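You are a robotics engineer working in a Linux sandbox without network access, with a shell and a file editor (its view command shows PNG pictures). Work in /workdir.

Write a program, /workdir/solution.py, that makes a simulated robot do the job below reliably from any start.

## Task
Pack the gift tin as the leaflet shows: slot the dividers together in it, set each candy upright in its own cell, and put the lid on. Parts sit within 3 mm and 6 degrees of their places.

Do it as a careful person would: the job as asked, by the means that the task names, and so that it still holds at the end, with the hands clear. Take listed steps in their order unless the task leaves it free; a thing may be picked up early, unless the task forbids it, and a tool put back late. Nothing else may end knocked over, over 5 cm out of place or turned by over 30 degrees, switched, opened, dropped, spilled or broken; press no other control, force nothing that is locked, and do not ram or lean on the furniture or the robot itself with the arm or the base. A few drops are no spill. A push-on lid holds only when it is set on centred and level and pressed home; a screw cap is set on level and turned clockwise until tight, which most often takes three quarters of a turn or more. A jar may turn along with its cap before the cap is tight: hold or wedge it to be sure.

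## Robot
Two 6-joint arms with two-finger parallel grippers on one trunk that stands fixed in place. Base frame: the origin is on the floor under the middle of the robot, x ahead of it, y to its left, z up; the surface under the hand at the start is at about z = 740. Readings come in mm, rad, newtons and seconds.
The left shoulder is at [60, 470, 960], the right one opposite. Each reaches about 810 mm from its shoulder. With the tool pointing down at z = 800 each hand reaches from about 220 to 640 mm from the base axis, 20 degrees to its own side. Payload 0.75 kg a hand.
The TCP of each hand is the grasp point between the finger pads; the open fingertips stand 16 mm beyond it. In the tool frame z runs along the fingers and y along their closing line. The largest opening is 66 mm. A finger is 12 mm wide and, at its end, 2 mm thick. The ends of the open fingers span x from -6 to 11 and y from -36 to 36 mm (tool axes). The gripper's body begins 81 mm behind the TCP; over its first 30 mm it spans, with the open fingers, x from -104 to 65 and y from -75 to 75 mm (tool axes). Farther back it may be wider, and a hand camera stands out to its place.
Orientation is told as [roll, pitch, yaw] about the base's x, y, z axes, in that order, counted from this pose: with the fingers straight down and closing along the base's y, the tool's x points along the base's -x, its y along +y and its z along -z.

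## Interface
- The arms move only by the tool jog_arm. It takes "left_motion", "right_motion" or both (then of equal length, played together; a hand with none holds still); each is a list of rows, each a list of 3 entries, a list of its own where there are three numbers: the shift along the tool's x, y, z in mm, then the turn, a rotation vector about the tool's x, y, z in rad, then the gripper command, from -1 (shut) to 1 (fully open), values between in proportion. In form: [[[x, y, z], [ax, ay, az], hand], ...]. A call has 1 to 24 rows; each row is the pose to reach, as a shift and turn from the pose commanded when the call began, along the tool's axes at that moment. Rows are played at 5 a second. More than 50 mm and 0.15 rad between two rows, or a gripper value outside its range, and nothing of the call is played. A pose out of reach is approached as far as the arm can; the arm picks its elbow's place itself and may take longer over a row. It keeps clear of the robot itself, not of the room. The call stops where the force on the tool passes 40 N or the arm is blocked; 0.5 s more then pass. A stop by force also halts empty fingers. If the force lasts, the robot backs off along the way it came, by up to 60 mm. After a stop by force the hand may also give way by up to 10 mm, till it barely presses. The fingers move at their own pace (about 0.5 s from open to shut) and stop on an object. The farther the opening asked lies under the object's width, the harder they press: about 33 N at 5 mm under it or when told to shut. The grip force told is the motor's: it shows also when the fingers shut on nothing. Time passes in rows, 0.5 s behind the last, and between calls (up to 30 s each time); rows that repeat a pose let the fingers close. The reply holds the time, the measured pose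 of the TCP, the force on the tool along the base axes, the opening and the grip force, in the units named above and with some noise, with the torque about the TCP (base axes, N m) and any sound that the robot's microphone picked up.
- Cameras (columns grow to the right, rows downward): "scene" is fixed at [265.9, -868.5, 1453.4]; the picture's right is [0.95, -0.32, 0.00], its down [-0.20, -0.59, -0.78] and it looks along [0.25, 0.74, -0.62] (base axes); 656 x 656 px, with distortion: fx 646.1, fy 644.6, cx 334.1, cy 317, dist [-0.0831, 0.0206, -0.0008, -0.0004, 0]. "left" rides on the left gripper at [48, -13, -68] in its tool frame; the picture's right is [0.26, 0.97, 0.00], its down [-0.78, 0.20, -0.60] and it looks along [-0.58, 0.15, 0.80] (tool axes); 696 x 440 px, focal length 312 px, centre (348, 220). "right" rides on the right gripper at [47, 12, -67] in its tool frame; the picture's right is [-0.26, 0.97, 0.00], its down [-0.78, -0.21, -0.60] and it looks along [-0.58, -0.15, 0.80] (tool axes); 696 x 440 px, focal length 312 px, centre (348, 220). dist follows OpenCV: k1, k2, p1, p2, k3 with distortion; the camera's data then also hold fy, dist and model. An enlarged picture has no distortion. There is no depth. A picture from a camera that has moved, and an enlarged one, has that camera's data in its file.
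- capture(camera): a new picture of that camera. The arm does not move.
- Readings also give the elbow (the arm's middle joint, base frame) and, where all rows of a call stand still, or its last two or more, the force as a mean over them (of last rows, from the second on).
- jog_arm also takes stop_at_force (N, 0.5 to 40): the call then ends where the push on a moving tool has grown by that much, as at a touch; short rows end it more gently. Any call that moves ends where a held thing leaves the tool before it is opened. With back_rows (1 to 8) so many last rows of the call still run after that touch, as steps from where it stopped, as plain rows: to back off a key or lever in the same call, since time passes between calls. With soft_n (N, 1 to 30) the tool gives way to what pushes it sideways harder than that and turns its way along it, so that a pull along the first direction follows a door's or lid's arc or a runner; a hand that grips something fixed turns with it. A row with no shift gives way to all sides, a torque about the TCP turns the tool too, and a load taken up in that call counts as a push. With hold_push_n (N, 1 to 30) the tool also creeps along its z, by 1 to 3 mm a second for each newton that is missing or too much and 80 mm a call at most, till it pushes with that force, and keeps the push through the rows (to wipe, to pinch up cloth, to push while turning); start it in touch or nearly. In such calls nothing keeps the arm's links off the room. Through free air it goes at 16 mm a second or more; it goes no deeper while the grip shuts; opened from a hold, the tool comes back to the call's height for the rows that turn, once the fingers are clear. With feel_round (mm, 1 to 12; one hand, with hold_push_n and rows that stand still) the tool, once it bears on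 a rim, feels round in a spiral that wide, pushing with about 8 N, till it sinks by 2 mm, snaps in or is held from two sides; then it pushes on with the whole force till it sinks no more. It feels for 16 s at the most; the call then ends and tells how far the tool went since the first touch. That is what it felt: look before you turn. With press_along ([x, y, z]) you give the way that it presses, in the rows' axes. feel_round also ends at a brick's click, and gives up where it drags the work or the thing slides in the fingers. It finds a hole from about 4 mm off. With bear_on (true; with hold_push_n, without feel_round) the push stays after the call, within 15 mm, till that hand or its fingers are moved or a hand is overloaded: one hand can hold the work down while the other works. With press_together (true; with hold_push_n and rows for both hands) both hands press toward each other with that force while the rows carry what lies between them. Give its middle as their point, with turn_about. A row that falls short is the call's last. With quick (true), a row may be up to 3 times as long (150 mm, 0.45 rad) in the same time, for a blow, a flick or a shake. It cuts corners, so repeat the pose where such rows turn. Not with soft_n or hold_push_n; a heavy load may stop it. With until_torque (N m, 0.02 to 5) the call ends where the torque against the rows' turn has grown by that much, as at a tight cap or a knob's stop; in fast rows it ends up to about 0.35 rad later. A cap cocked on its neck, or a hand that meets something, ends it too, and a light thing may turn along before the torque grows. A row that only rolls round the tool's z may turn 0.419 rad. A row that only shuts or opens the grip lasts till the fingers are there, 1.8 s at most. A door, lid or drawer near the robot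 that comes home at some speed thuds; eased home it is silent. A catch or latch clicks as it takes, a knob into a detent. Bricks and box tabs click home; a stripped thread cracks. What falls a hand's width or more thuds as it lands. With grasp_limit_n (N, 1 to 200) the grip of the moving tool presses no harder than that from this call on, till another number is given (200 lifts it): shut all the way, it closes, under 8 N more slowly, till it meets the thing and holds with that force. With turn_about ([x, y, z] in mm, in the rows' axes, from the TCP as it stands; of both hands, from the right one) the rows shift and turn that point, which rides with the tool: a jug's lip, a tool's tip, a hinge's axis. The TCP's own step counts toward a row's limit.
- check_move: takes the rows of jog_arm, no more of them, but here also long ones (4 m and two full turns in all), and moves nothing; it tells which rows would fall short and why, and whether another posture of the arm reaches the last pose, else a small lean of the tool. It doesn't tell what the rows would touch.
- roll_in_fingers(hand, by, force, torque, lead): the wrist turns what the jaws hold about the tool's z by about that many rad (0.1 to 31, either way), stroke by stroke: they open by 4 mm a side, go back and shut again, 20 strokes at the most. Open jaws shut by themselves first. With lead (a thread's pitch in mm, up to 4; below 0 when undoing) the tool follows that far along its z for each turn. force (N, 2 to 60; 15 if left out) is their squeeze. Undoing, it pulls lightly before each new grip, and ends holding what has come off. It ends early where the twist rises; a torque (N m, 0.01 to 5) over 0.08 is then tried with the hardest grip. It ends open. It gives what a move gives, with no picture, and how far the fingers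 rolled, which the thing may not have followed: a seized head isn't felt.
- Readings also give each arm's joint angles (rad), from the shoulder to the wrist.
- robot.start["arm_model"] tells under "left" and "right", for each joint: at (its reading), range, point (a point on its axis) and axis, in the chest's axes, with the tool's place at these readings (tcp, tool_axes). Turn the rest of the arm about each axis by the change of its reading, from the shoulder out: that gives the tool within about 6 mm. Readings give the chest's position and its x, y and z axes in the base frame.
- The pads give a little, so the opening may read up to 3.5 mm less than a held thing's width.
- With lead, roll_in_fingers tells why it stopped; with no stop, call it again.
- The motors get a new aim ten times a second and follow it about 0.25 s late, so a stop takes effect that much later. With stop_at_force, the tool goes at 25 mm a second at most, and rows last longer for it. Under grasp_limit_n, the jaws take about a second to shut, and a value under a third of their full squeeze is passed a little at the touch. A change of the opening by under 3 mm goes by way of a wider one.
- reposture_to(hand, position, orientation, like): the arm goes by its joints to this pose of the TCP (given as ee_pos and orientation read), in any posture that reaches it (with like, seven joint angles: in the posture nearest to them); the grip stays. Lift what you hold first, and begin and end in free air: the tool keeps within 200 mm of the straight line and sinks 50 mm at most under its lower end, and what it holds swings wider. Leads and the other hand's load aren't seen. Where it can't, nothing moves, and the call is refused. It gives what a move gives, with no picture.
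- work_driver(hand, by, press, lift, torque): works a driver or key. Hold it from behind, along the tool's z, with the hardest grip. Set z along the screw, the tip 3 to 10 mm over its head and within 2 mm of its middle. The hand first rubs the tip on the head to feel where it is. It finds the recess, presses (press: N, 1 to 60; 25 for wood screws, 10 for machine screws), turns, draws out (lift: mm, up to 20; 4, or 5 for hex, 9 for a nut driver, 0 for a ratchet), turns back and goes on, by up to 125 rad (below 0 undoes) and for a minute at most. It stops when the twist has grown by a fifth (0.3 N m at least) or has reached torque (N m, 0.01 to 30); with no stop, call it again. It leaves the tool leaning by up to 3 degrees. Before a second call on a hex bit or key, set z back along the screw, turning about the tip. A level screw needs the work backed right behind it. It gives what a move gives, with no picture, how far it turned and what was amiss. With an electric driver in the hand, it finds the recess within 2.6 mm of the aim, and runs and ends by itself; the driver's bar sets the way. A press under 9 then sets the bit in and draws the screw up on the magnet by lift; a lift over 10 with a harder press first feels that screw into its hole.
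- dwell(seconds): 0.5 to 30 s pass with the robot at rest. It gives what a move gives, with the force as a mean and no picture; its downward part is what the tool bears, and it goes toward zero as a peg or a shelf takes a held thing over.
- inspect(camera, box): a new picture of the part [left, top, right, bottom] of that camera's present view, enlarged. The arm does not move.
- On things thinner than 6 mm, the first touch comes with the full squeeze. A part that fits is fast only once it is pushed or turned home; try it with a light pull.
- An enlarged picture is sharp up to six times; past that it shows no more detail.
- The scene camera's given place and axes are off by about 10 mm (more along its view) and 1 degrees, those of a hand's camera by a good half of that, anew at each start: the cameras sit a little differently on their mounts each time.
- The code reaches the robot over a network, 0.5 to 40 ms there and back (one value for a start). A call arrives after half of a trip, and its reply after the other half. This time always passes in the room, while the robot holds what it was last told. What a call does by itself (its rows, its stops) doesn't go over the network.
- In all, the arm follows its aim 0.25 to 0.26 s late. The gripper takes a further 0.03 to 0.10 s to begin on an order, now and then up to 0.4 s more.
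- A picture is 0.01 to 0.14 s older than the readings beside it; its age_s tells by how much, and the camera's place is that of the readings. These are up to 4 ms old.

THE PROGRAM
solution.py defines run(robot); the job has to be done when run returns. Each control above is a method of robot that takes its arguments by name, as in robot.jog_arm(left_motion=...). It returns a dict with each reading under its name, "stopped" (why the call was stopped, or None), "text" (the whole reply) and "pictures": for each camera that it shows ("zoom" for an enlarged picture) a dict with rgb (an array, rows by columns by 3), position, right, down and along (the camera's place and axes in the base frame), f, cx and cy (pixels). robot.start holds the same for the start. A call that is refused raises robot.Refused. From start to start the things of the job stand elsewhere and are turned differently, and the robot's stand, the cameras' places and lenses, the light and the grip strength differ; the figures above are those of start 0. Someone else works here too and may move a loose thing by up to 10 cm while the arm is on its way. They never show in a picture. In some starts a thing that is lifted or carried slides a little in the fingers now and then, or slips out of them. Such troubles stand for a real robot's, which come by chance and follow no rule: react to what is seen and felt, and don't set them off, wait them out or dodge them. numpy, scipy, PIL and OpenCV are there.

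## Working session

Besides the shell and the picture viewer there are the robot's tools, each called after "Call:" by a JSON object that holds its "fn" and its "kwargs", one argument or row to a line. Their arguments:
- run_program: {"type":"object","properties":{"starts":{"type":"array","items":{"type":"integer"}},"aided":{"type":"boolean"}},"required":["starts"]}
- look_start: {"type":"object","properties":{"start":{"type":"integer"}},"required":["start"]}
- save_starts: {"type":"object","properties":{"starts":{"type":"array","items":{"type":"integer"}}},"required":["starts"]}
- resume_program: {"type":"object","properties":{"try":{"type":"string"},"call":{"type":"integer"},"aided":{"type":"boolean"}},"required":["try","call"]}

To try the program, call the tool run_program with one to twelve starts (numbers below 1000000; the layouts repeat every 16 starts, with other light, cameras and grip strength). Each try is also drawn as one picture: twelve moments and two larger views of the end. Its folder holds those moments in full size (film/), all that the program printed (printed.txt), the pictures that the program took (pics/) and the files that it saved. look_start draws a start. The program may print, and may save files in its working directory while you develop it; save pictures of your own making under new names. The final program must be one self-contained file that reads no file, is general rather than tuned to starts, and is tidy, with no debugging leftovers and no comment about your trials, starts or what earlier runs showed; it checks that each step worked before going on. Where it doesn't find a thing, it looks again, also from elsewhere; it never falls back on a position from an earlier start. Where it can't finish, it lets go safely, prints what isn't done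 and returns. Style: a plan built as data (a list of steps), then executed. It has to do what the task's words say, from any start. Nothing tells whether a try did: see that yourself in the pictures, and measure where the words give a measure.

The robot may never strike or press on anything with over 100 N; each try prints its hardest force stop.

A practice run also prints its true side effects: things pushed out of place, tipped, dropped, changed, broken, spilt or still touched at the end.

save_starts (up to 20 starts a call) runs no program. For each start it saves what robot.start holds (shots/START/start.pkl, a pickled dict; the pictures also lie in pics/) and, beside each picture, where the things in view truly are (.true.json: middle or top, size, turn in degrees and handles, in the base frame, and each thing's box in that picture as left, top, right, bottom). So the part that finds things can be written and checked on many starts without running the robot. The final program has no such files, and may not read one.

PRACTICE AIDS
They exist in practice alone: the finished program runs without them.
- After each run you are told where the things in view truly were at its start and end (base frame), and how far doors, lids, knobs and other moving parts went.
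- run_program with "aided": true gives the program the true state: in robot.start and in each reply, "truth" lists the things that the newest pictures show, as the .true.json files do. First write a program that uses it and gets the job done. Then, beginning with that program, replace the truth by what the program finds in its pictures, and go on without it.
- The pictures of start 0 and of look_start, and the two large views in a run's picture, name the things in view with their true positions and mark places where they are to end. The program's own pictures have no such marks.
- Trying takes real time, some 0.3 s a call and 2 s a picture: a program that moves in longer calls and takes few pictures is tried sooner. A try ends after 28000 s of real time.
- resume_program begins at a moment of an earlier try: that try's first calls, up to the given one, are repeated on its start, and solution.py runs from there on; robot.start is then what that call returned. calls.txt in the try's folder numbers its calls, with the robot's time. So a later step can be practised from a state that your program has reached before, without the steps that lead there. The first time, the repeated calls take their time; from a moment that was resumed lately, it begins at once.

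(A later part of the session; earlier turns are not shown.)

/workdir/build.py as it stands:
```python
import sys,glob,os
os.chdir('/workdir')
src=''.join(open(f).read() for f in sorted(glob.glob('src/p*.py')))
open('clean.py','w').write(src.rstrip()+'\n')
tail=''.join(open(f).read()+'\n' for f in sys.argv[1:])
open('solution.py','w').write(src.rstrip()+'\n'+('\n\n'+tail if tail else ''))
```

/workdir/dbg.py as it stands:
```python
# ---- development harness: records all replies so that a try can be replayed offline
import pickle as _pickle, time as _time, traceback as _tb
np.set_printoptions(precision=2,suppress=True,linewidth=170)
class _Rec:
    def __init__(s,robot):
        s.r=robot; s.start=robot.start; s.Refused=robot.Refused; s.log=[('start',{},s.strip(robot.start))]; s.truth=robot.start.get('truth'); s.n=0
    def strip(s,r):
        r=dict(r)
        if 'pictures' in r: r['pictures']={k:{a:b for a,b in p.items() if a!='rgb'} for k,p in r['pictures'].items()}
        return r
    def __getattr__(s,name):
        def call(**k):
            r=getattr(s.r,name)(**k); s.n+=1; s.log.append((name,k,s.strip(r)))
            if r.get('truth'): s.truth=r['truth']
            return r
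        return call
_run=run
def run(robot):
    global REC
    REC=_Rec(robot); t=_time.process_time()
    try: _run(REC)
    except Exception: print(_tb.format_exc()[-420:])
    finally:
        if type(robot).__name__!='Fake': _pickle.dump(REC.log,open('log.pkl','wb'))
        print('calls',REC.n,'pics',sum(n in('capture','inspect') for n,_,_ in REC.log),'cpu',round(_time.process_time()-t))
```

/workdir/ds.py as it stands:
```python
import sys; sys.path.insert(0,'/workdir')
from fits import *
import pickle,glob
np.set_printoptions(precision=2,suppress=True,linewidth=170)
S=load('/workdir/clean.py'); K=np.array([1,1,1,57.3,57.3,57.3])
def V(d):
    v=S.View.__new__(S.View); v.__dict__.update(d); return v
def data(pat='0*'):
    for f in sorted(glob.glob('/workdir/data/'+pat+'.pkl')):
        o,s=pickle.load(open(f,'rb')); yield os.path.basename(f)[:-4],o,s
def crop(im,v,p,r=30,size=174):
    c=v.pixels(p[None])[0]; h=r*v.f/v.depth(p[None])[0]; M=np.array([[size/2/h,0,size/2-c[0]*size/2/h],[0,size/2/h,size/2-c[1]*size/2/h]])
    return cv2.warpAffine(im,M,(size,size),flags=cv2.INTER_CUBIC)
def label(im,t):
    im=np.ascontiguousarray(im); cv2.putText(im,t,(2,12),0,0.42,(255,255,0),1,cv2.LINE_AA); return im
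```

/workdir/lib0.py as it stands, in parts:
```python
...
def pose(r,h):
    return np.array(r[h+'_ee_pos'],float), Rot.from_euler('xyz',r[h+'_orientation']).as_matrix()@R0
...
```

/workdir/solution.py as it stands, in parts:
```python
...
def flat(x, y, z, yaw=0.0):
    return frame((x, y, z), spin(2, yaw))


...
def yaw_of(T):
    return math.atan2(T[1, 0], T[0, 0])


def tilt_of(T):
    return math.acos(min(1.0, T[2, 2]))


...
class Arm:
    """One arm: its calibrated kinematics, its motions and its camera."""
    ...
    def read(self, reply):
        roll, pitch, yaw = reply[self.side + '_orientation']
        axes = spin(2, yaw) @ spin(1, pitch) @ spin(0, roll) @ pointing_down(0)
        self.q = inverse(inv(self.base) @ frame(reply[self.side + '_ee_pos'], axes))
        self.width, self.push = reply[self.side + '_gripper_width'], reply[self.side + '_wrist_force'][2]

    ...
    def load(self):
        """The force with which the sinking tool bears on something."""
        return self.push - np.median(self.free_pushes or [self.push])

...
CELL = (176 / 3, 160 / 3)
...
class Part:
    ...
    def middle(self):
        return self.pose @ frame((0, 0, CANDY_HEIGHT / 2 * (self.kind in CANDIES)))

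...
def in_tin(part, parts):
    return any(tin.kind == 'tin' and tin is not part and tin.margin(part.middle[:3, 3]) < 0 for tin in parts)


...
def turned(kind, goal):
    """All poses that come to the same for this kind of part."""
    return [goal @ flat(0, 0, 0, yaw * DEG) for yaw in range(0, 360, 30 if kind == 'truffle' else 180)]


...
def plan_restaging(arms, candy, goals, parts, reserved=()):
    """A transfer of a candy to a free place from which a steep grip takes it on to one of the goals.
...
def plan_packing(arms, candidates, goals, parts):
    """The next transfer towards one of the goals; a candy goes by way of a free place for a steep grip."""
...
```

```bash
cd /workdir && cat src/p7_job.py
```

```text
# ------------------------------------------------------------------------------ moving and seeing

# Rings of places from which an arm pictures the table: radius, bearings and height of the tool.
SCAN = ((250, (-15, 15, 45), 290), (400, (60, 40, 20, 0), 250), (520, (-8, 4, 16, 28, 40, 52), 190))
CLOSE = (200, 260)      # distances of the camera for a close look from above


class Workcell:
    """Both arms and what they know of the things on the table."""

    def __init__(self, robot):
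        self.robot = robot
        self.left, self.right = self.arms = [Arm(robot, side) for side in ('left', 'right')]
        self.calibration = Calibration(self.arms)
        self.tin, self.rack = Part('tin', flat(0, 0, TABLE)), Part('rack', flat(0, 0, TABLE))
        self.parts = [self.tin, self.rack] + [Part(kind, flat(0, y, TABLE + RACK_FLOOR)) for kind, y in RACK_SLOTS]
        self.surveyed = False
        self.held = None        # the transfer under way, with its grip as last measured

    def other(self, arm):
        return self.right if arm is self.left else self.left

    def nearest_arms(self, pose):
        return sorted(self.arms, key=lambda arm: apart(arm.base, pose))

    def loose(self, *kinds):
        return [part for part in self.parts if part.kind in kinds and not part.packed]

    def contents(self):
        return [part for part in self.parts if part.packed]

    def carried_by(self, arm):
        return self.held.part if self.held and self.held.arm is arm else None

    def burden(self, arm):
        """Points on the part that an arm carries, in the tool frame."""
        return apply(inv(self.held.grip), self.held.part.hull()) if self.carried_by(arm) else np.zeros((0, 3))

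    def stance(self, arm, bearing, radius, height):
        """Tool pose at a radius from the shoulder; bearings count towards the other arm."""
        yaw = bearing * DEG * (1 if arm is self.right else -1)
        position = arm.base[:3, 3] + spin(2, yaw) @ (radius, 0, TABLE + height - arm.base[2, 3])
        return frame(position, pointing_down(yaw))

    def park(self, arm):
        home = self.stance(arm, -8, 280, 230)
        if apart(arm.tool, home) > 40:
            self.travel(arm, home)

    def travel(self, arm, goal):
        """Go up, over whatever is in between and down to a pose; a held part stays level."""
        load, points = self.carried_by(arm), np.vstack([hand_points(arm.opening), self.burden(arm)])
        start, end = arm.q, arm.joints(goal)
        count = math.ceil(max(norm(gap(goal, arm.tool)[:3]) / 15, abs(end - start).max() / 0.06, 1))
        poses = [arm.tool_at(start + (end - start) * k / count) for k in range(count + 1)]
        if load and not self.held.origin.toppled:
            poses = [upright(T, self.held.grip) for T in poses]
        others = [part for part in self.parts if part is not load and self.surveyed]
        floor = TABLE + (70 if not others or load and load.kind in DIVIDER_LENGTH else 50)
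        for T in poses:
            body = apply(T, points)
            low = body[:, 2].min()
            while floor < TABLE + 200 and clearance(body + (0, 0, max(0, floor - low)), others) < 12:
                floor = max(floor, low) + 3
        poses = [raised(T, max(0, floor - apply(T, points)[:, 2].min())) for T in poses]
        arm.through([poses[0], *poses[::2], poses[-1], poses[-1], goal])

    def viewpoints(self, arm, target, distances):
        """Tool poses from which the camera has a point in clear view."""
        poses, hand = [], hand_points(FULL_OPENING)
        for turn, lean, sway, distance in itertools.product(
                range(-150, 151, 30), (-25, -10, 10, 25), (-20, 0, 20), distances):
            axes = pointing_down(arm.bearing(target) + turn * DEG, lean * DEG, sway * DEG)
            T = frame(target - axes @ apply(arm.camera_mount(), np.array([0, -0.16, 1]) * distance), axes)
            body = apply(T, hand)
            if arm.slack(T) > 0.1 and body[:, 2].min() > TABLE + 70 and body[:, 0].max() < 690:
                poses.append(T)
        return poses

    def go_for_view(self, arm, poses, costs):
        if not poses:
            raise Trouble(f'the {arm.side} camera cannot get a good view')
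        self.park(self.other(arm))
        self.travel(arm, poses[np.argmin(costs)])

    def overview(self, arm, near, points):
        """Take a picture of all these points from a pose that is much like the given one."""
        heading, leans = -unit(near[:3, 0] * (1, 1, 0)), [0] if self.carried_by(arm) else range(-40, 21, 5)
        poses = [frame(near[:3, 3] - back * heading + (0, 0, up), near[:3, :3] @ spin(1, -lean * DEG))
                 for back in range(-60, 181, 15) for up in range(80, 181, 20) for lean in leans]
        poses = [T for T in poses if arm.slack(T) > 0.05 and clearance(apply(T, self.burden(arm)), []) > 20]
        framed, clear = arm.sees(poses, points)
        detours = np.array([norm(arm.joints(T) - arm.joints(near)) for T in poses])
        self.go_for_view(arm, poses, detours - 8 * framed - 2 * np.minimum(clear, 0.6))
        return arm.look(points + 0.3 * (points - points.mean(0)))

    def top_view(self, arm, points, distances):
        """Take an enlarged picture of these points, from as straight above them as may be."""
        arm.opening, target = FULL_OPENING, points.mean(0)
        poses = self.viewpoints(arm, target, distances)
        sights = np.array([(T @ arm.camera_mount())[:3, 3] - target for T in poses]).reshape(-1, 3)
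        detours = np.array([norm(arm.joints(T) - arm.q) for T in poses])
        self.go_for_view(arm, poses, 0.3 * detours + norm(sights[:, :2], axis=1) / 40 + sights[:, 2] / 200
                         - 15 * arm.sees(poses, points)[1])
        return arm.look(target + 1.12 * (points - target))

    # the survey

    def measure_fingers(self, arm):
        for opening in (28.0, FULL_OPENING):
            arm.set_opening(opening)
            view = arm.look()
            seen = fit_fingers(view, arm.tool, arm.width)
            if seen.share > 0.7:
                self.calibration.add_fingers(arm, view, seen)

    def scan(self, offset=0):
        """Pictures of the whole table, each with the arm that took it; offset varies their places."""
        shots = []
        for arm in self.arms:
            self.park(self.other(arm))
            for radius, bearings, height in SCAN:
                for bearing in bearings:
                    self.travel(arm, self.stance(arm, bearing + offset, radius, height - 6 * abs(offset)))
                    shots.append((arm, arm.look()))
        return shots

    def move_tin(self, pose):
        """Note a new pose of the tin; what is packed goes along."""
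        pose = pose if (inv(self.tin.pose) @ pose)[0, 0] > 0 else pose @ HALF_TURN
        for part in self.contents():
            part.pose = pose @ inv(self.tin.pose) @ part.pose
        self.tin.pose = pose

    def fit_tin(self, view, guess, spread, reaches):
        """Fit the tin's outline, but for what its contents and the held part hide."""
        if self.held:
            self.held.part.pose = self.held.arm.tool @ inv(self.held.grip)
            view = view.without([self.held.part])
        contents = [Part(part.kind, guess @ inv(self.tin.pose) @ part.pose, part.place) for part in self.contents()]
        return fit([view], guess, functools.partial(tin_outline, inside=view.without(contents)), spread, reaches)

    def find_tin(self, view):
        """The tin in a picture that shows all of it, wherever it may have gone."""
        yaws = yaw_of(self.tin.pose) + np.arange(-44, 45, 4) * DEG
        guesses = [self.tin.pose, search([view], TIN_PATTERN, around(self.tin.pose, 130), yaws, 4)[0]]
        if not self.calibration.places:
            guesses.append(guesses[1] @ flat(0, 0, 0, 90 * DEG))
        return best(self.fit_tin(view, guess, spread_of(15, 15, 4, 4), (24, 16, 10, 6, 4, 2, 1.5)) for guess in guesses)

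    def calibrate(self, arm, count):
        """Learn an arm's errors from so many views of the tin, those that teach the most."""
        arm.opening, tried = FULL_OPENING, []
        while count and len(tried) < 6:
            poses = [T for T in self.viewpoints(arm, raised(self.tin.pose, 20)[:3, 3], (230, 310, 390))
                     if all(norm(gap(T, other)[:3]) > 50 for other in tried)]
            if not poses:
                return
            self.go_for_view(arm, poses, [-self.calibration.doubt(arm, T, self.tin.pose) for T in poses])
            rough = self.find_tin(arm.look()).pose
            view = arm.look(apply(rough, self.tin.hull() * 1.15))
            seen = self.fit_tin(view, rough, spread_of(15, 15, 4, 4), (6, 4, 2, 1.5))
            LOG('   calib', arm.side, seen.matched, seen.share)
            if seen.share > 0.72 and seen.matched > 100:
                self.move_tin(self.calibration.add_tin(arm, view, seen))
                count -= 1
            else:
                tried.append(arm.tool)

    def find_parts(self, shots):
        """Rebuild the list of loose things from pictures of the whole table."""
        for arm, view in shots:
            view.pose = arm.camera_at(view.joints)
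        views = [view for _, view in shots]
        beside_tin = [view.without([self.tin], whole=True) for view in views]
        dividers = self.loose(*DIVIDER_LENGTH)
        if dividers:
            find_rack(beside_tin, self.rack, dividers)
        self.parts = [self.tin, self.rack, *dividers, *self.contents()]
        for kind, pattern in SEARCHES.items():
            if all(part.kind != kind for part in self.parts):
                self.parts.append(Part(kind, search(beside_tin, *pattern)[0] @ FOOTING.get(kind, np.eye(4))))
        self.parts += find_candies(views, self.parts)
        self.surveyed = True

    def count(self, kind):
        return sum(part.kind == kind for part in self.parts)

    def missing(self):
        return [kind for kind, number in CANDIES.items() if self.count(kind) < number]

    def miscounted(self):
        return any(self.count(kind) != number for kind, number in CANDIES.items())

    def confirm(self, candy):
        """Look closely at a loose candy: correct its sort and pose, or strike it off."""
        self.parts.remove(candy)
        spot = standing(candy.middle, self.parts)
        arms = [arm for arm in self.nearest_arms(spot) if self.viewpoints(arm, candy.middle[:3, 3], CLOSE)]
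        if not arms:
            return
        view = self.top_view(arms[0], candy.surroundings(2.3), CLOSE)
        view = view.without(part for part in self.parts if part.kind in CANDIES and part.packed)
        kind, seen = identify(view, spot, 18)
        LOG('   confirm', candy.kind, spot[:2, 3], kind, seen.share, seen.pose[:2, 3])
        if seen.share > 0.6 and seen.matched > 28 and vacant(seen.pose, self.parts):
            self.parts.append(Part(kind, levelled(seen.pose)))
        elif self.missing():
            pose = fit_toppled(view, [resting(spot, heading, tilt) for heading in range(0, 360, 10)
                                      for tilt in (ON_SIDE, PROPPED, ON_HEAD)], 21)
            if pose is not None:
                self.parts.append(Part(self.missing()[0], pose))

    def seek_toppled(self, shots):
        """Look closely at round things for the candies that are missing."""
        spots = (standing(spot, self.parts) for spot in round_spots([view for _, view in shots], CANDY_AREA))
        for spot in itertools.islice((spot for spot in spots if vacant(spot, self.parts)), 25):
            if not self.missing():
                return
            self.parts.append(Part(self.missing()[0], spot))
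            self.confirm(self.parts[-1])

    def take_stock(self, shots):
        """Find the loose things; while the candies don't add up, look closer and from elsewhere."""
        for offset in (6, -4, None):
            after_trouble = self.surveyed
            self.find_parts(shots)
            if after_trouble or self.miscounted():
                for candy in self.loose(*CANDIES):
                    self.confirm(candy)
                self.seek_toppled(shots)
            STOCK(self)
            if not self.miscounted() or offset is None:
                return
            shots = shots + self.scan(offset)

    def survey(self):
        for arm in self.arms:
            arm.anchor()
            self.measure_fingers(arm)
        shots = self.scan()
        found = [search([view], TIN_PATTERN, WORK_AREA, np.arange(0, 180, 6) * DEG, 6) for _, view in shots]
        self.tin.pose = max(found, key=lambda entry: entry[1])[0]
        for arm in self.nearest_arms(self.tin.pose):
            self.calibrate(arm, 6)
            for view in (view for taker, view in shots if taker is arm):
                view.pose = arm.camera_at(view.joints)
                seen = self.fit_tin(view, self.tin.pose, spread_of(8, 8, 2, 2), (12, 8, 4, 2, 1.5))
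                if seen.share > 0.8 and seen.matched > 100:
                    self.move_tin(self.calibration.add_tin(arm, view, seen))
        if not self.calibration.places:
            raise TinMissing('the tin is not in sight')
        self.take_stock(shots)

    # close looks

    def sight_tin(self, view, doubt):
        """Correct the tin's pose from a picture, given how far off it may be; tells whether it is seen."""
        seen = self.fit_tin(view, levelled(self.tin.pose, TABLE), doubt * spread_of(4, 2, 0.8, 1.5),
                            (8 * doubt, 5 * doubt, 4, 3, 2, 1.5))
        FIT('tin', seen, levelled(self.tin.pose, TABLE))
        if seen.share > 0.6 and seen.matched > 20:
            self.move_tin(seen.pose)
        return seen.share > 0.6

    def behold_tin(self, arm, near):
        """Correct the tin's pose from a picture of all of it, taken in a posture like this one."""
        if not self.sight_tin(self.overview(arm, near, apply(self.tin.pose, self.tin.hull() * (0.9, 0.9, 1))), 2):
            raise TinMissing('the tin is not where it was')

    def sight(self, part, view):
        """Correct the pose of a part from a close picture; tells whether it is seen."""
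        if part is self.tin:
            return self.sight_tin(view, 1.5)
        if part.toppled:
            pose = fit_toppled(view, [part.pose], 15)
            part.pose = part.pose if pose is None else pose
            return pose is not None
        if part.kind in CANDIES and part.packed:
            seen = fit_candy([view], part.pose, part.kind, 12, 30)
        elif part.kind in CANDIES:
            seen = fit_candy([view], standing(part.pose, self.parts), part.kind, 21, 45)
        elif part.kind in DIVIDER_LENGTH and part.packed:
            seen = fit_divider([view], self.tin.pose @ part.place, part.kind, 8, 0.3)
        elif part.kind in DIVIDER_LENGTH:
            seen = fit_loose_divider(view, part.pose, part.kind)
        elif part.packed:
            seen = fit([view], part.pose, lid_outline, spread_of(3, 4, 3, 2), (10, 6, 4, 2, 1))
        else:
            seen = fit_lid(view, part.pose, 20)
        FIT(part.kind, seen, part.pose)
        if seen.share < 0.55 or seen.matched < 25:
            return False
        part.pose = seen.pose if part.packed else levelled(seen.pose)
        return True

    def sight_held(self):
        """Correct the grip from a picture of the part in the hand."""
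        arm, part = self.held.arm, self.held.part
        part.pose = arm.tool @ inv(self.held.grip)
        if part.kind in CANDIES:
            view = arm.look(apply(part.pose, part.hull() * 1.3)).unmasked()
            seen = fit_candy([view], part.pose, part.kind, 6, 15)
        else:
            view = arm.look()
            slips = [raised(arm.tool @ frame(rotation=spin(1, swing * DEG)) @ inv(self.held.grip), -drop)
                     for drop in (0, 4, 8) for swing in (0, -7, 7)]
            seen = best(fit([view], guess, lid_outline, spread_of(2, 3, 3, 3), (12, 8, 5, 3, 2, 1)) for guess in slips)
        FIT('held', seen, part.pose)
        if seen.share > 0.5:
            part.pose = seen.pose
            self.held.grip = inv(part.pose) @ arm.tool

    def audit(self, arm, parts):
        """Measure packed parts against the tin, from above; those that no view shows are struck off."""
        for taker, distances in ((arm, (270, 320)), (self.other(arm), (270, 320)), (arm, (220,))):
            view = self.top_view(taker, apply(self.tin.pose, TIN_TOP), distances)
            if not self.sight_tin(view, 2):
                raise TinMissing('the tin is not where it was')
            parts = [part for part in parts
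                     if not self.sight(part, taker.look(part.surroundings()) if part.kind in CANDIES else view)]
            if not parts:
                return
        self.parts = [part for part in self.parts if part not in parts]
        raise Trouble(f'the {parts[0].kind} is not in its place in the tin')

    def offset(self, part, place):
        """Shift and turn of a part from a place in the tin, in the axes of that place."""
        T = inv(self.tin.pose @ place) @ part.pose
        return twist(T if T[0, 0] > 0 else T @ HALF_TURN)

    def sits(self, part, strict):
        """Whether a packed part is at its place; if strict, with a margin for errors of measuring."""
        offset = self.offset(part, part.place)
        LOG('   sits', part.kind, offset * (1, 1, 1, 57, 57, 57))
        if part.kind == 'lid':
            return offset[2] < 4.5 and norm(offset[3:5]) < 2.2 * DEG
        shift, turn = (2.2, 4) if strict and part.kind in CANDIES else (2.9, 5.5)
        turn = {'long divider': 1.5, 'short divider': 3, 'truffle': 360}.get(part.kind, turn)
        return norm(offset[:2]) < shift and abs(offset[5]) < turn * DEG
```

```bash
cd /workdir && cat src/p8_job.py
```

```text
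# ----------------------------------------------------------------------------------- the job

# Where successive attempts aim, in mm from the measured place.
SIDESTEPS = ((0, 0), (0, 0), (0, 1.5), (0, -1.5), (4, 0), (-4, 0), (0, 3), (0, -3), (8, 0), (-8, 0))
LID_SIDESTEPS = ((0, 0), (0, 0), (2, 0), (-2, 0), (0, 2), (0, -2), (2, 2), (-2, -2), (2, -2), (-2, 2))


class Packer(Workcell):

    def hover(self, transfer):
        transfer.arm.opening = transfer.opening
        self.travel(transfer.arm, raised(transfer.part.pose @ transfer.grip, HANDLING[transfer.part.kind].hover))

    def locate(self, transfer):
        """Measure a part for its grip, and stand over it with open fingers."""
        arm, part, before = transfer.arm, transfer.part, transfer.part.pose
        from_hover = part.kind in CANDIES and not part.toppled
        self.park(self.other(arm))
        if from_hover:
            self.hover(transfer)
            view = arm.look()
        elif part.toppled:
            view = self.top_view(arm, part.surroundings(), CLOSE)
        else:
            arm.opening = FULL_OPENING
            view = self.overview(arm, before @ transfer.grip, apply(before, part.hull() * (1.1, 1, 1)))
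        if not self.sight(part, view):
            raise Trouble(f'the {part.kind} is not where it was')
        if not from_hover:
            self.hover(transfer)
        if part.packed and part.kind in CANDIES:
            measured = part.pose
            self.move_tin(frame(measured[:3, 3] - before[:3, 3]) @ self.tin.pose)
            part.pose = measured

    def pick(self, transfer):
        arm, part, handling = transfer.arm, transfer.part, HANDLING[transfer.part.kind]
        self.locate(transfer)
        grip = part.pose @ transfer.grip
        arm.poise(grip, handling.hover, 0.7 * DEG)
        if not arm.glide(grip) and arm.tool[2, 3] > grip[2, 3] + 3:
            raise Trouble(f'the fingers met something on the way to the {part.kind}')
        before = arm.tool
        arm.set_opening(0, grasp_limit_n=handling.squeeze)
        LOG('   gripped', part.kind, arm.width, twist(inv(grip) @ before) * (1, 1, 1, 57, 57, 57), twist(inv(before) @ arm.tool)[:3])
        if not holds(arm, part):
            raise Trouble(f'the {part.kind} is not in the fingers')
        transfer.origin, transfer.grip = copy.copy(part), centred(inv(part.pose) @ arm.tool, part.kind)
        part.place, self.held = None, transfer
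        arm.rise(45 if in_tin(part, self.parts) else 25)

    def release(self):
        held, self.held = self.held, None
        pose = levelled(held.arm.tool @ inv(held.grip), held.goal[2, 3])
        if held.part is self.tin:
            self.move_tin(pose)
        held.part.pose, held.part.place = pose, held.place
        LOG('   put', held.part.kind, twist(inv(held.goal) @ held.arm.tool @ inv(held.grip)) * (1, 1, 1, 57, 57, 57), held.arm.load)
        if held.arm.load > 1.5 and (held.part.kind not in CANDIES or held.place is None):
            held.arm.shift((0, 0, min(held.arm.load, 20)))
        held.arm.set_opening(HANDLING[held.part.kind].release)
        held.arm.rise(50)

    def destination(self):
        """The tool pose that brings the held part to its goal."""
        if self.held.place is not None:
            self.held.goal = self.tin.pose @ self.held.place
        return self.held.goal @ self.held.grip

    def set_down(self, attempt=0):
        """Stand the held part on the table or the tray."""
        arm, final = self.held.arm, self.destination()
        self.travel(arm, raised(final, 24))
        arm.poise(final, 24, 0.7 * DEG)
        arm.glide(raised(final, -3), 2.5)
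        if arm.tool[2, 3] > final[2, 3] + 6:
            raise Trouble(f'the {self.held.part.kind} met something on the way down')

    def set_in_cell(self, attempt):
        """Lower a candy into its cell; one that is only being put right needs no new sight of the tin."""
        arm, rise, afresh = self.held.arm, TIN_HEIGHT + 10, attempt > 0 or not self.held.origin.packed
        if afresh:
            self.behold_tin(arm, self.destination())
        self.travel(arm, raised(self.destination(), rise))
        if self.held.grip[2, 0] > -0.1:
            self.sight_held()
        if afresh:
            before = self.tin.pose
            self.sight_tin(arm.look(), 0.5)
            LOG('   hover', twist(inv(before @ self.held.place) @ self.tin.pose @ self.held.place) * (1, 1, 1, 57, 57, 57))
        final = self.destination()
        arm.poise(final, rise, 0.7 * DEG)
        arm.glide(raised(final, 2.5), 2.5)
        if arm.tool[2, 3] > final[2, 3] + 6:
            raise Trouble(f'the {self.held.part.kind} met something on the way down')
        arm.trim(final, 0.5, onward=False)

    def astray(self, goal):
        """How far the ends of the held divider lie to the side of a goal."""
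        offset = twist(inv(goal) @ self.held.arm.tool @ inv(self.held.grip))
        return abs(offset[1]) + abs(offset[5]) * (TIN[0] if self.held.part.kind == 'long divider' else CELL[1] / 2)

    def lower_askew(self, final, height, force, skew=22):
        """Take the held divider down past the rim, turned so that its ends clear the walls.

        Returns the roll, in degrees, that turns it square again.
        """
        arm, rise = self.held.arm, TIN_HEIGHT + 26
        self.travel(arm, raised(final, rise))
        arm.poise(final, rise, 0.4 * DEG)
        arm.glide(raised(final, TIN_HEIGHT + 13))
        ENDS(self, 'rim')
        error, roll = gap(final, arm.tool)[5] / DEG, -math.copysign(skew, arm.q[5])
        arm.shift((0, 0, 0), (roll, roll))
        arm.glide(raised(final, height), force)
        return -roll - error

    def level_divider(self):
        """Press the held divider on what is under it, so that it lies level in the fingers again."""
        arm, final = self.held.arm, self.destination()
        ground = 0 if self.held.part.kind == 'long divider' else DIVIDER_HEIGHT
        self.lower_askew(final, ground - 8, 5, 30)
        ENDS(self, 'levelled')
        arm.rise(50)

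    def slot_in(self, attempt):
        """Lower a divider askew past the rim, then square into its slots; each attempt aims anew."""
        arm = self.held.arm
        if attempt % 2:
            self.level_divider()
        self.behold_tin(arm, self.destination())
        self.destination()
        aim = self.held.goal @ frame((*SIDESTEPS[attempt % len(SIDESTEPS)], 0))
        final = aim @ self.held.grip
        arm.shift((0, 0, 0), [self.lower_askew(final, TIN_HEIGHT - 7, 3)] * 2)
        ENDS(self, 'inside')
        arm.glide(raised(final, 22))
        ENDS(self, 'gate')
        along = (inv(aim) @ arm.tool @ inv(self.held.grip))[0, 3]
        arm.trim(aim @ frame((along, 0, 0)) @ self.held.grip)
        ENDS(self, 'trimmed')
        if self.astray(aim) > 2.2:
            raise Trouble('the divider is off its slots')
        if not arm.glide(raised(final, 11), 2.2, 2):
            ENDS(self, 'caught')
            arm.shift((0, 0, 0), 1.5 * np.array([1, 1, -1, -1, 0, 0]))
            ENDS(self, 'wiggled')
        arm.glide(raised(final, -3), 5)
        ENDS(self, 'touch')
        if arm.tool[2, 3] > final[2, 3] + 5.5:
            raise Trouble('the divider does not go in')
        arm.glide(raised(final, -5), 7)
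        ENDS(self, 'home')
        self.sight_tin(arm.look(), 1)
        self.destination()
        ENDS(self, 'seen')
        if self.astray(self.held.goal) > 3.5:
            raise Trouble('the divider went past its slots')

    def press_on(self, attempt):
        """Set the lid on the tin, which is seen through its window, and press it home."""
        arm, rise = self.held.arm, 36
        self.sight_held()
        self.behold_tin(arm, self.destination())
        self.travel(arm, raised(self.destination(), rise))
        self.sight_held()
        before = self.tin.pose
        self.sight_tin(arm.look(), 0.5)
        LOG('   hover', twist(inv(before) @ self.tin.pose) * (1, 1, 1, 57, 57, 57))
        final = frame((*LID_SIDESTEPS[attempt % len(LID_SIDESTEPS)], 0)) @ self.destination()
        arm.poise(final, rise, 0.4 * DEG)
        arm.glide(raised(final, 16))
        arm.trim(final)
        LIDLOG(self, 'trimmed')
        arm.glide(raised(final, -4), 5, 3)
        LIDLOG(self, 'touch')
        if arm.tool[2, 3] > final[2, 3] + 2:
            arm.shift((0, 0, 0), 2 * np.array([1, 1, -1, -1, 0, 0]))
            arm.glide(raised(final, -4), 7, 2)
            LIDLOG(self, 'wiggled')
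        self.sight_held()
        LIDLOG(self, 'seen')
        offset = self.offset(self.held.part, self.held.place)
        if offset[2] > 4 or norm(offset[3:5]) > 2.5 * DEG:
            raise Trouble('the lid rests on the rim')
        arm.glide(raised(final, -20), 15)
        LIDLOG(self, 'pressed')

    def carry_out(self, transfer):
        if transfer is None:
            raise Trouble('no grip reaches both places')
        kind = transfer.part.kind
        LOG('transfer', transfer.arm.side, kind, transfer.part.pose[:2, 3], '->', transfer.goal[:2, 3], 'lean', round(-math.degrees(math.asin(transfer.grip[2, 0]))), transfer.arm.joints(transfer.goal @ transfer.grip))
        self.pick(transfer)
        lower = (self.set_down if transfer.place is None else self.set_in_cell if kind in CANDIES
                 else self.press_on if kind == 'lid' else self.slot_in)
        for attempt in range(12):
            try:
                lower(attempt)
                return self.release()
            except Trouble as trouble:
                LOG('TROUBLE', trouble)
                if not self.held or not holds(transfer.arm, transfer.part):
                    raise
                transfer.arm.rise(50)
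                if isinstance(trouble, TinMissing):
                    self.calibrate(self.other(transfer.arm), 2)
        raise Trouble(f'the {kind} cannot be set down')

    def bring_tin(self):
        """Take the tin to where both arms reach into it."""
        station = stations(self.tin, self.arms, self.parts)[0]
        if station is self.tin.pose:
            return
        for candy in in_the_way(station, self.parts):
            self.carry_out(plan_restaging(self.arms, candy, [], self.parts, [Part('tin', station)]))
        self.carry_out(plan_transfer(self.arms, self.tin, [station], self.parts))
        for arm in self.arms:
            self.calibrate(arm, 5)

    def check(self, transfer):
        """Measure a part that has just been packed."""
        arm, part = transfer.arm, transfer.part
        if part.kind != 'lid':
            self.audit(arm, [part])
        elif not self.sight(part, self.overview(arm, part.pose @ transfer.grip, apply(part.pose, part.hull()))):
            self.parts.remove(part)
            raise Trouble('the lid is not on the tin')
        HOOK('packed', self, transfer)

    def make_ready(self, kind):
        """The loose parts of a kind that can be packed; strays leave the tin, and a toppled one is stood up."""
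        for _ in range(8):
            ready = [part for part in self.loose(kind) if not part.toppled]
            strays = [part for part in self.loose(*CANDIES) if in_tin(part, self.parts)]
            if ready and not strays:
                return ready
            if not strays + self.loose(kind):
                raise Trouble(f'no {kind} is in sight')
            candy = (strays + self.loose(kind))[0]
            self.carry_out(plan_restaging(self.arms, candy, [], self.parts))
            self.confirm(candy)
        raise Trouble(f'the {kind} does not stand up')

    def fill(self, kind, place):
        """See to it that a part of this kind sits at a place in the tin."""
        for attempt in range(8):
            there = [part for part in self.contents() if part.kind == kind and apart(part.place, place) < 1]
            if there and self.sits(there[0], strict=attempt < 4):
                return
            candidates = there or self.make_ready(kind)
            goals = turned(kind, self.tin.pose @ place)
            transfer = plan_packing(self.arms, candidates, goals, self.parts)
            if transfer is None:
                self.bring_tin()
                continue
            if apart(transfer.goal, goals[0]) < 1:
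                transfer.place = inv(self.tin.pose) @ transfer.goal
            self.carry_out(transfer)
            if transfer.part.packed:
                self.check(transfer)
        raise Trouble(f'the {kind} cannot be brought to its place')

    def pack(self, kind, column, row):
        self.fill(kind, flat(column * CELL[0], row * CELL[1], TIN_FLOOR, 90 * DEG * (kind == 'short divider')))

    def review(self):
        """Measure all the candies in the tin once more."""
        self.audit(self.right, [part for part in self.contents() if part.kind in CANDIES])

    def close(self):
        self.fill('lid', frame((0, 0, LID_SEAT)))

    def put_back(self):
        """Stand the held part where it came from."""
        held, arm = self.held, self.held.arm
        held.goal, held.place = held.origin.pose, None
        for sidestep in (0, 1.5, -1.5, 3, -3):
            final = held.goal @ frame((0, sidestep, 0)) @ held.grip
            self.travel(arm, raised(final, 50))
            arm.poise(final, 50, 0.4 * DEG)
            arm.glide(raised(final, -3), 5)
            if arm.tool[2, 3] < final[2, 3] + 4:
                break
        self.release()

    def clear_hands(self):
        """Put back whatever is held, and lift both hands away, open."""
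        held = self.held
        if held and holds(held.arm, held.part):
            self.put_back()
        elif held and held.part is self.tin:
            self.move_tin(levelled(held.arm.tool @ inv(held.grip), TABLE))
        self.held = None
        for arm in self.arms:
            if arm.opening == 0:
                arm.set_opening(arm.width + 6)
            if arm.tool[2, 3] < TABLE + 100:
                arm.rise(50)
        for arm in self.arms:
            self.park(arm)
            arm.set_opening(FULL_OPENING)

    def recover(self):
        """Let go, and look at the whole table afresh."""
        self.clear_hands()
        if self.surveyed:
            for arm in self.arms:
                arm.anchor()
            self.calibrate(self.nearest_arms(self.tin.pose)[0], 2)
            self.take_stock(self.scan())

    def perform(self, action, *arguments):
        """Do a step of the plan, starting afresh after each setback; tells whether it is done."""
        for attempt in range(5):
            try:
                if attempt:
                    self.recover()
                getattr(self, action)(*arguments)
                return True
            except (Trouble, self.robot.Refused, ValueError, cv2.error) as setback:
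                LOG('TROUBLE!', repr(setback), not isinstance(setback, Trouble) and _tb.format_exc())
                print(f'{describe((action, *arguments))}: {setback}')
        return False


DIVIDER_STEPS = [('pack', 'long divider', 0, 0.5), ('pack', 'long divider', 0, -0.5),
                 ('pack', 'short divider', 0.5, 0), ('pack', 'short divider', -0.5, 0)]
CANDY_STEPS = [('pack', 'praline', -1, 1), ('pack', 'praline', -1, 0),
               ('pack', 'praline', 1, 0), ('pack', 'praline', 1, -1),
               ('pack', 'chocolate', 1, 1), ('pack', 'chocolate', -1, -1),
               ('pack', 'divinity', 0, 1), ('pack', 'divinity', 0, -1),
               ('pack', 'truffle', 0, 0)]

# The candies' steps come twice: the second round puts right any that a neighbour has disturbed.
PLAN = [('survey',), ('bring_tin',), *DIVIDER_STEPS, *CANDY_STEPS,
        ('review',), *CANDY_STEPS, ('close',), ('clear_hands',)]


def describe(step):
    return ' '.join(str(word).replace('_', ' ') for word in step)


def run(robot):
    packer = Packer(robot)
    for index, step in enumerate(PLAN):
        if not packer.perform(*step):
            packer.perform('clear_hands')
            print('Not done:', '; '.join(dict.fromkeys(map(describe, PLAN[index:-1]))))
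            return
    print('The tin is packed and closed.')
```

```bash
cd /workdir && cat tmp/st.py && ls tmp/*.pkl && cat tmp/inject.py && cat sub.py && cat place.py
```

```text
import sys; sys.path.insert(0,'/workdir')
from ds import *
import time
class Stop(BaseException): pass
def state_at(run,sol,call):
    """replay with the old code up to a call; returns the packer"""
    O=load(sol); box={}; init=O.Packer.__init__
    def f(s,r): box['P']=s; init(s,r)
    O.Packer.__init__=f; replay(f'/workdir/runs/{run}',O,stop=call); return box['P']
if __name__=='__main__':
    run,call=sys.argv[1],int(sys.argv[2]); P=state_at(run,sys.argv[3],call)
    pickle.dump(dict(parts=[(p.kind,p.pose,p.place) for p in P.parts],cal=[a.calibration for a in P.arms],start=P.robot.start),open(f'/workdir/tmp/st_{run}_{call}.pkl','wb'))
tmp/cal.pkl
tmp/cal2.pkl
tmp/held_lid.pkl
tmp/loose_div.pkl
tmp/mounts.pkl
tmp/st_035_start65_606.pkl
tmp/st_035_start71_848.pkl
tmp/tin_027_start5.pkl
tmp/tin_028_start0.pkl
tmp/tin_028_start13.pkl
tmp/tin_028_start16.pkl
tmp/tin_028_start18.pkl
tmp/tin_028_start9.pkl
tmp/truffle.pkl
tmp/views.pkl
_fill=Packer.fill; _INJ={}
def _topple(P,kind,mode,rng):
    candy=P.loose(kind)[0]; t=None
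    for _ in range(40):
        if mode=='tin':
            free=[(c,r) for c in (-1,0,1) for r in (-1,0,1) if all(apart(p.place,flat(c*CELL[0],r*CELL[1],0))>5 for p in P.contents())]
            c,r=free[rng.integers(len(free))]; spot=P.tin.pose@flat(c*CELL[0],r*CELL[1],42)
        else:
            spot=standing(flat(rng.uniform(320,600),rng.uniform(-330,250),TABLE),P.parts)
            if min(p.margin(spot[:3,3]) for p in P.parts if p is not candy and p.kind!='tray')<35: continue
            spot=raised(spot,22)
        tilt=rng.choice([81,100,108]) if mode=='table' else 81
        t=plan_transfer(P.arms,candy,[resting(spot,h,tilt) for h in rng.uniform(0,360,6)],P.parts)
        if t: break
    if not t: return LOG('INJECT none')
    P.pick(t); t.origin.pose=t.goal; P.travel(t.arm,t.goal@t.grip); t.arm.set_opening(60.); P.held=None; t.arm.rise(50); t.arm.look()
    x=min([x for x in REC.truth if kind in x['name']],key=lambda x:norm(np.array(x['centre'][:2])-t.goal[:2,3]),default={})
    LOG('INJECT',mode,kind,x.get('centre'),x.get('tilt'))
    raise Trouble('injected drop')
def fill(self,kind,place):
    if 'rng' not in _INJ:
        rng=_INJ['rng']=np.random.default_rng(int(abs(REC.start['left_ee_pos'][0]*10+REC.start['right_ee_pos'][1]*1000)))
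        _INJ['plan']={int(rng.integers(0,9)):str(m) for m in rng.choice(['table','tin','table'],2)} if rng.random()<0.8 else {}
        LOG('INJECT plan',_INJ['plan'])
    n=sum(p.kind in CANDIES for p in self.contents())
    if kind in CANDIES and n in _INJ['plan'] and self.loose(kind): _topple(self,kind,_INJ['plan'].pop(n),_INJ['rng'])
    return _fill(self,kind,place)
Packer.fill=fill
def sub(f,a,b):
    f='/workdir/src/'+f; s=open(f).read(); assert s.count(a)>=1,(f,a); open(f,'w').write(s.replace(a,b))
def cut(f,a,b,new):
    f='/workdir/src/'+f; s=open(f).read(); i=s.index(a); j=s.index(b,i) if b else len(s); open(f,'w').write(s[:i]+new+s[j:])
import glob,re,sys,numpy as np
rows=[]
for d in sorted(glob.glob('/workdir/runs/'+sys.argv[1]+'_*')):
    cur=None
    for l in open(d+'/notes.txt'):
        l=l.replace('[',' ').replace(']',' '); w=l.split()
        if '==' in w and 'pack' in w: cell=(float(w[-2]),float(w[-1]))
        if len(w)>2 and w[1]=='transfer': cur=dict(run=d[-2:],arm=w[2][0],kind=w[3],lean=int(w[w.index('lean')+1]),q3=float(w[w.index('lean')+4]),call=int(w[0]))
        if cur is None or len(w)<3: continue
        if w[1]=='put' : cur['put']=np.array(w[-7:],float)
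        if w[1]=='hover': cur['hover']=np.array(w[-6:],float)
        if w[1]=='fit' and w[2]=='held': cur['held']=np.array(w[-6:],float)
        if w[1]=='~trim': cur['n']=cur.get('n',-1)+1; cur['trim']=np.array(w[2:8],float)
        if w[1]=='TRUE' and cur['kind'] in('praline','chocolate','divinity','truffle') and 'put' in cur and 'true' not in cur:
            for m in re.finditer(r'(\w+) +(-?\d) +(-?\d) \((\S+) (\S+) z(\S+) y(\S+) t(\S+)\)',l):
                if (float(m[2]),float(m[3]))==cell and m[1] not in('long','shor'): cur['true']=np.array(m.groups()[3:],float); cur['cell']=cell; rows.append(cur)
        if w[1]=='sits' and 'true' in cur and 'sits' not in cur: cur['sits']=np.array(w[-6:],float)
np.set_printoptions(precision=1,suppress=True,linewidth=200)
e=np.array([np.hypot(*r['true'][:2]) for r in rows]); print(len(e),'true err: rms %.2f'%np.sqrt((e**2).mean()),'pct',np.percentile(e,[50,80,90,95,100]),'put rms %.2f'%np.sqrt(np.mean([r['put'][0]**2+r['put'][1]**2 for r in rows])),'trim steps',np.bincount([max(0,r.get('n',0)) for r in rows]))
for r,x in zip(rows,e):
    s=r.get('sits')
    if x>2.2 or (r['kind']!='truffle' and abs(r['true'][3])>3) or (s is not None and np.hypot(*s[:2])>2): print(r['run'],r['call'],r['arm'],r['kind'][:4],r['cell'],'lean',r['lean'],'q3',r['q3'],'true',r['true'][[0,1,3]],'sits',s[[0,1,5]] if s is not None else '','put',r['put'][[0,1,2,6]],'held',r.get('held',np.zeros(6))[:2],'hov',r.get('hover',np.zeros(6))[:3])
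```

```bash
cd /workdir && cat ds.py | head -60; cat > tmp/pl1.py <<'EOF'
import sys; sys.path.insert(0,'/workdir')
from ds import *
import time
S=load('/workdir/solution.py')
def mk(f):
    d=pickle.load(open(f,'rb'))
    class R: start=d['start']
    arms=[S.Arm(R,s) for s in ('left','right')]
    for a,c in zip(arms,d['cal']): a.calibration=c
    return arms,[S.Part(*p) for p in d['parts']]
if __name__=='__main__':
  for f in sys.argv[1:]:
    arms,parts=mk(f); tin=parts[0]
    print(f,'tin',tin.pose[:2,3],S.yaw_of(tin.pose)/S.DEG)
    for p in parts:
        if p.kind in S.CANDIES and not p.packed:
            t0=time.time()
            if p.toppled:
                t=S.plan_restaging(arms,p,[],parts)
                print(' toppled',p.kind,p.middle[:3,3],S.in_tin(p,parts),t and (t.arm.side,t.score,t.goal[:2,3],S.tilt_of(t.goal)/S.DEG,(np.linalg.inv(p.pose@t.grip)@p.middle)[:3,3]),round(time.time()-t0,1))
            elif p.kind=='chocolate':
                goals=S.turned(p.kind,tin.pose@S.flat(S.CELL[0],S.CELL[1],3))
                t=S.plan_packing(arms,[p],goals,parts)
                print(' ',p.kind,p.pose[:2,3],t and (t.arm.side,t.score,t.goal[:2,3]),round(time.time()-t0,1))
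EOF
python tmp/pl1.py tmp/st_035_start71_848.pkl tmp/st_035_start65_606.pkl
```

```text
import sys; sys.path.insert(0,'/workdir')
from fits import *
import pickle,glob
np.set_printoptions(precision=2,suppress=True,linewidth=170)
S=load('/workdir/clean.py'); K=np.array([1,1,1,57.3,57.3,57.3])
def V(d):
    v=S.View.__new__(S.View); v.__dict__.update(d); return v
def data(pat='0*'):
    for f in sorted(glob.glob('/workdir/data/'+pat+'.pkl')):
        o,s=pickle.load(open(f,'rb')); yield os.path.basename(f)[:-4],o,s
def crop(im,v,p,r=30,size=174):
    c=v.pixels(p[None])[0]; h=r*v.f/v.depth(p[None])[0]; M=np.array([[size/2/h,0,size/2-c[0]*size/2/h],[0,size/2/h,size/2-c[1]*size/2/h]])
    return cv2.warpAffine(im,M,(size,size),flags=cv2.INTER_CUBIC)
def label(im,t):
    im=np.ascontiguousarray(im); cv2.putText(im,t,(2,12),0,0.42,(255,255,0),1,cv2.LINE_AA); return im
tmp/st_035_start71_848.pkl tin [343.89  49.61] 1.7246182257684035
  chocolate [596.72  -1.64] ('left', np.float64(29.6287325908447), array([310., 180.])) 1.1
 toppled chocolate [475.5 157.  756.5] False ('left', np.float64(28.63544087578395), array([ 430., -140.]), 0.0, array([-0. , -0. , 11.5])) 0.6
tmp/st_035_start65_606.pkl tin [351.38 -52.37] -176.70194544045017
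  chocolate [ 522.6  -322.99] ('right', np.float64(40.9437746018845), array([ 295.87, -108.99])) 0.2
  chocolate [ 307.83 -312.25] ('right', np.float64(40.9437746018845), array([ 295.87, -108.99])) 0.2
 toppled praline [363.  -54.5 759.5] True ('right', np.float64(41.95312423019304), array([ 317.28, -212.62]), 81.0, array([-0. , -0. , 13.5])) 3.3
```

```bash
cd /workdir && python build.py dev_run.py dbg.py && cp solution.py tmp/sol036.py && python -c "import ast;ast.parse(open('solution.py').read())"
```

```text
(no output)
```

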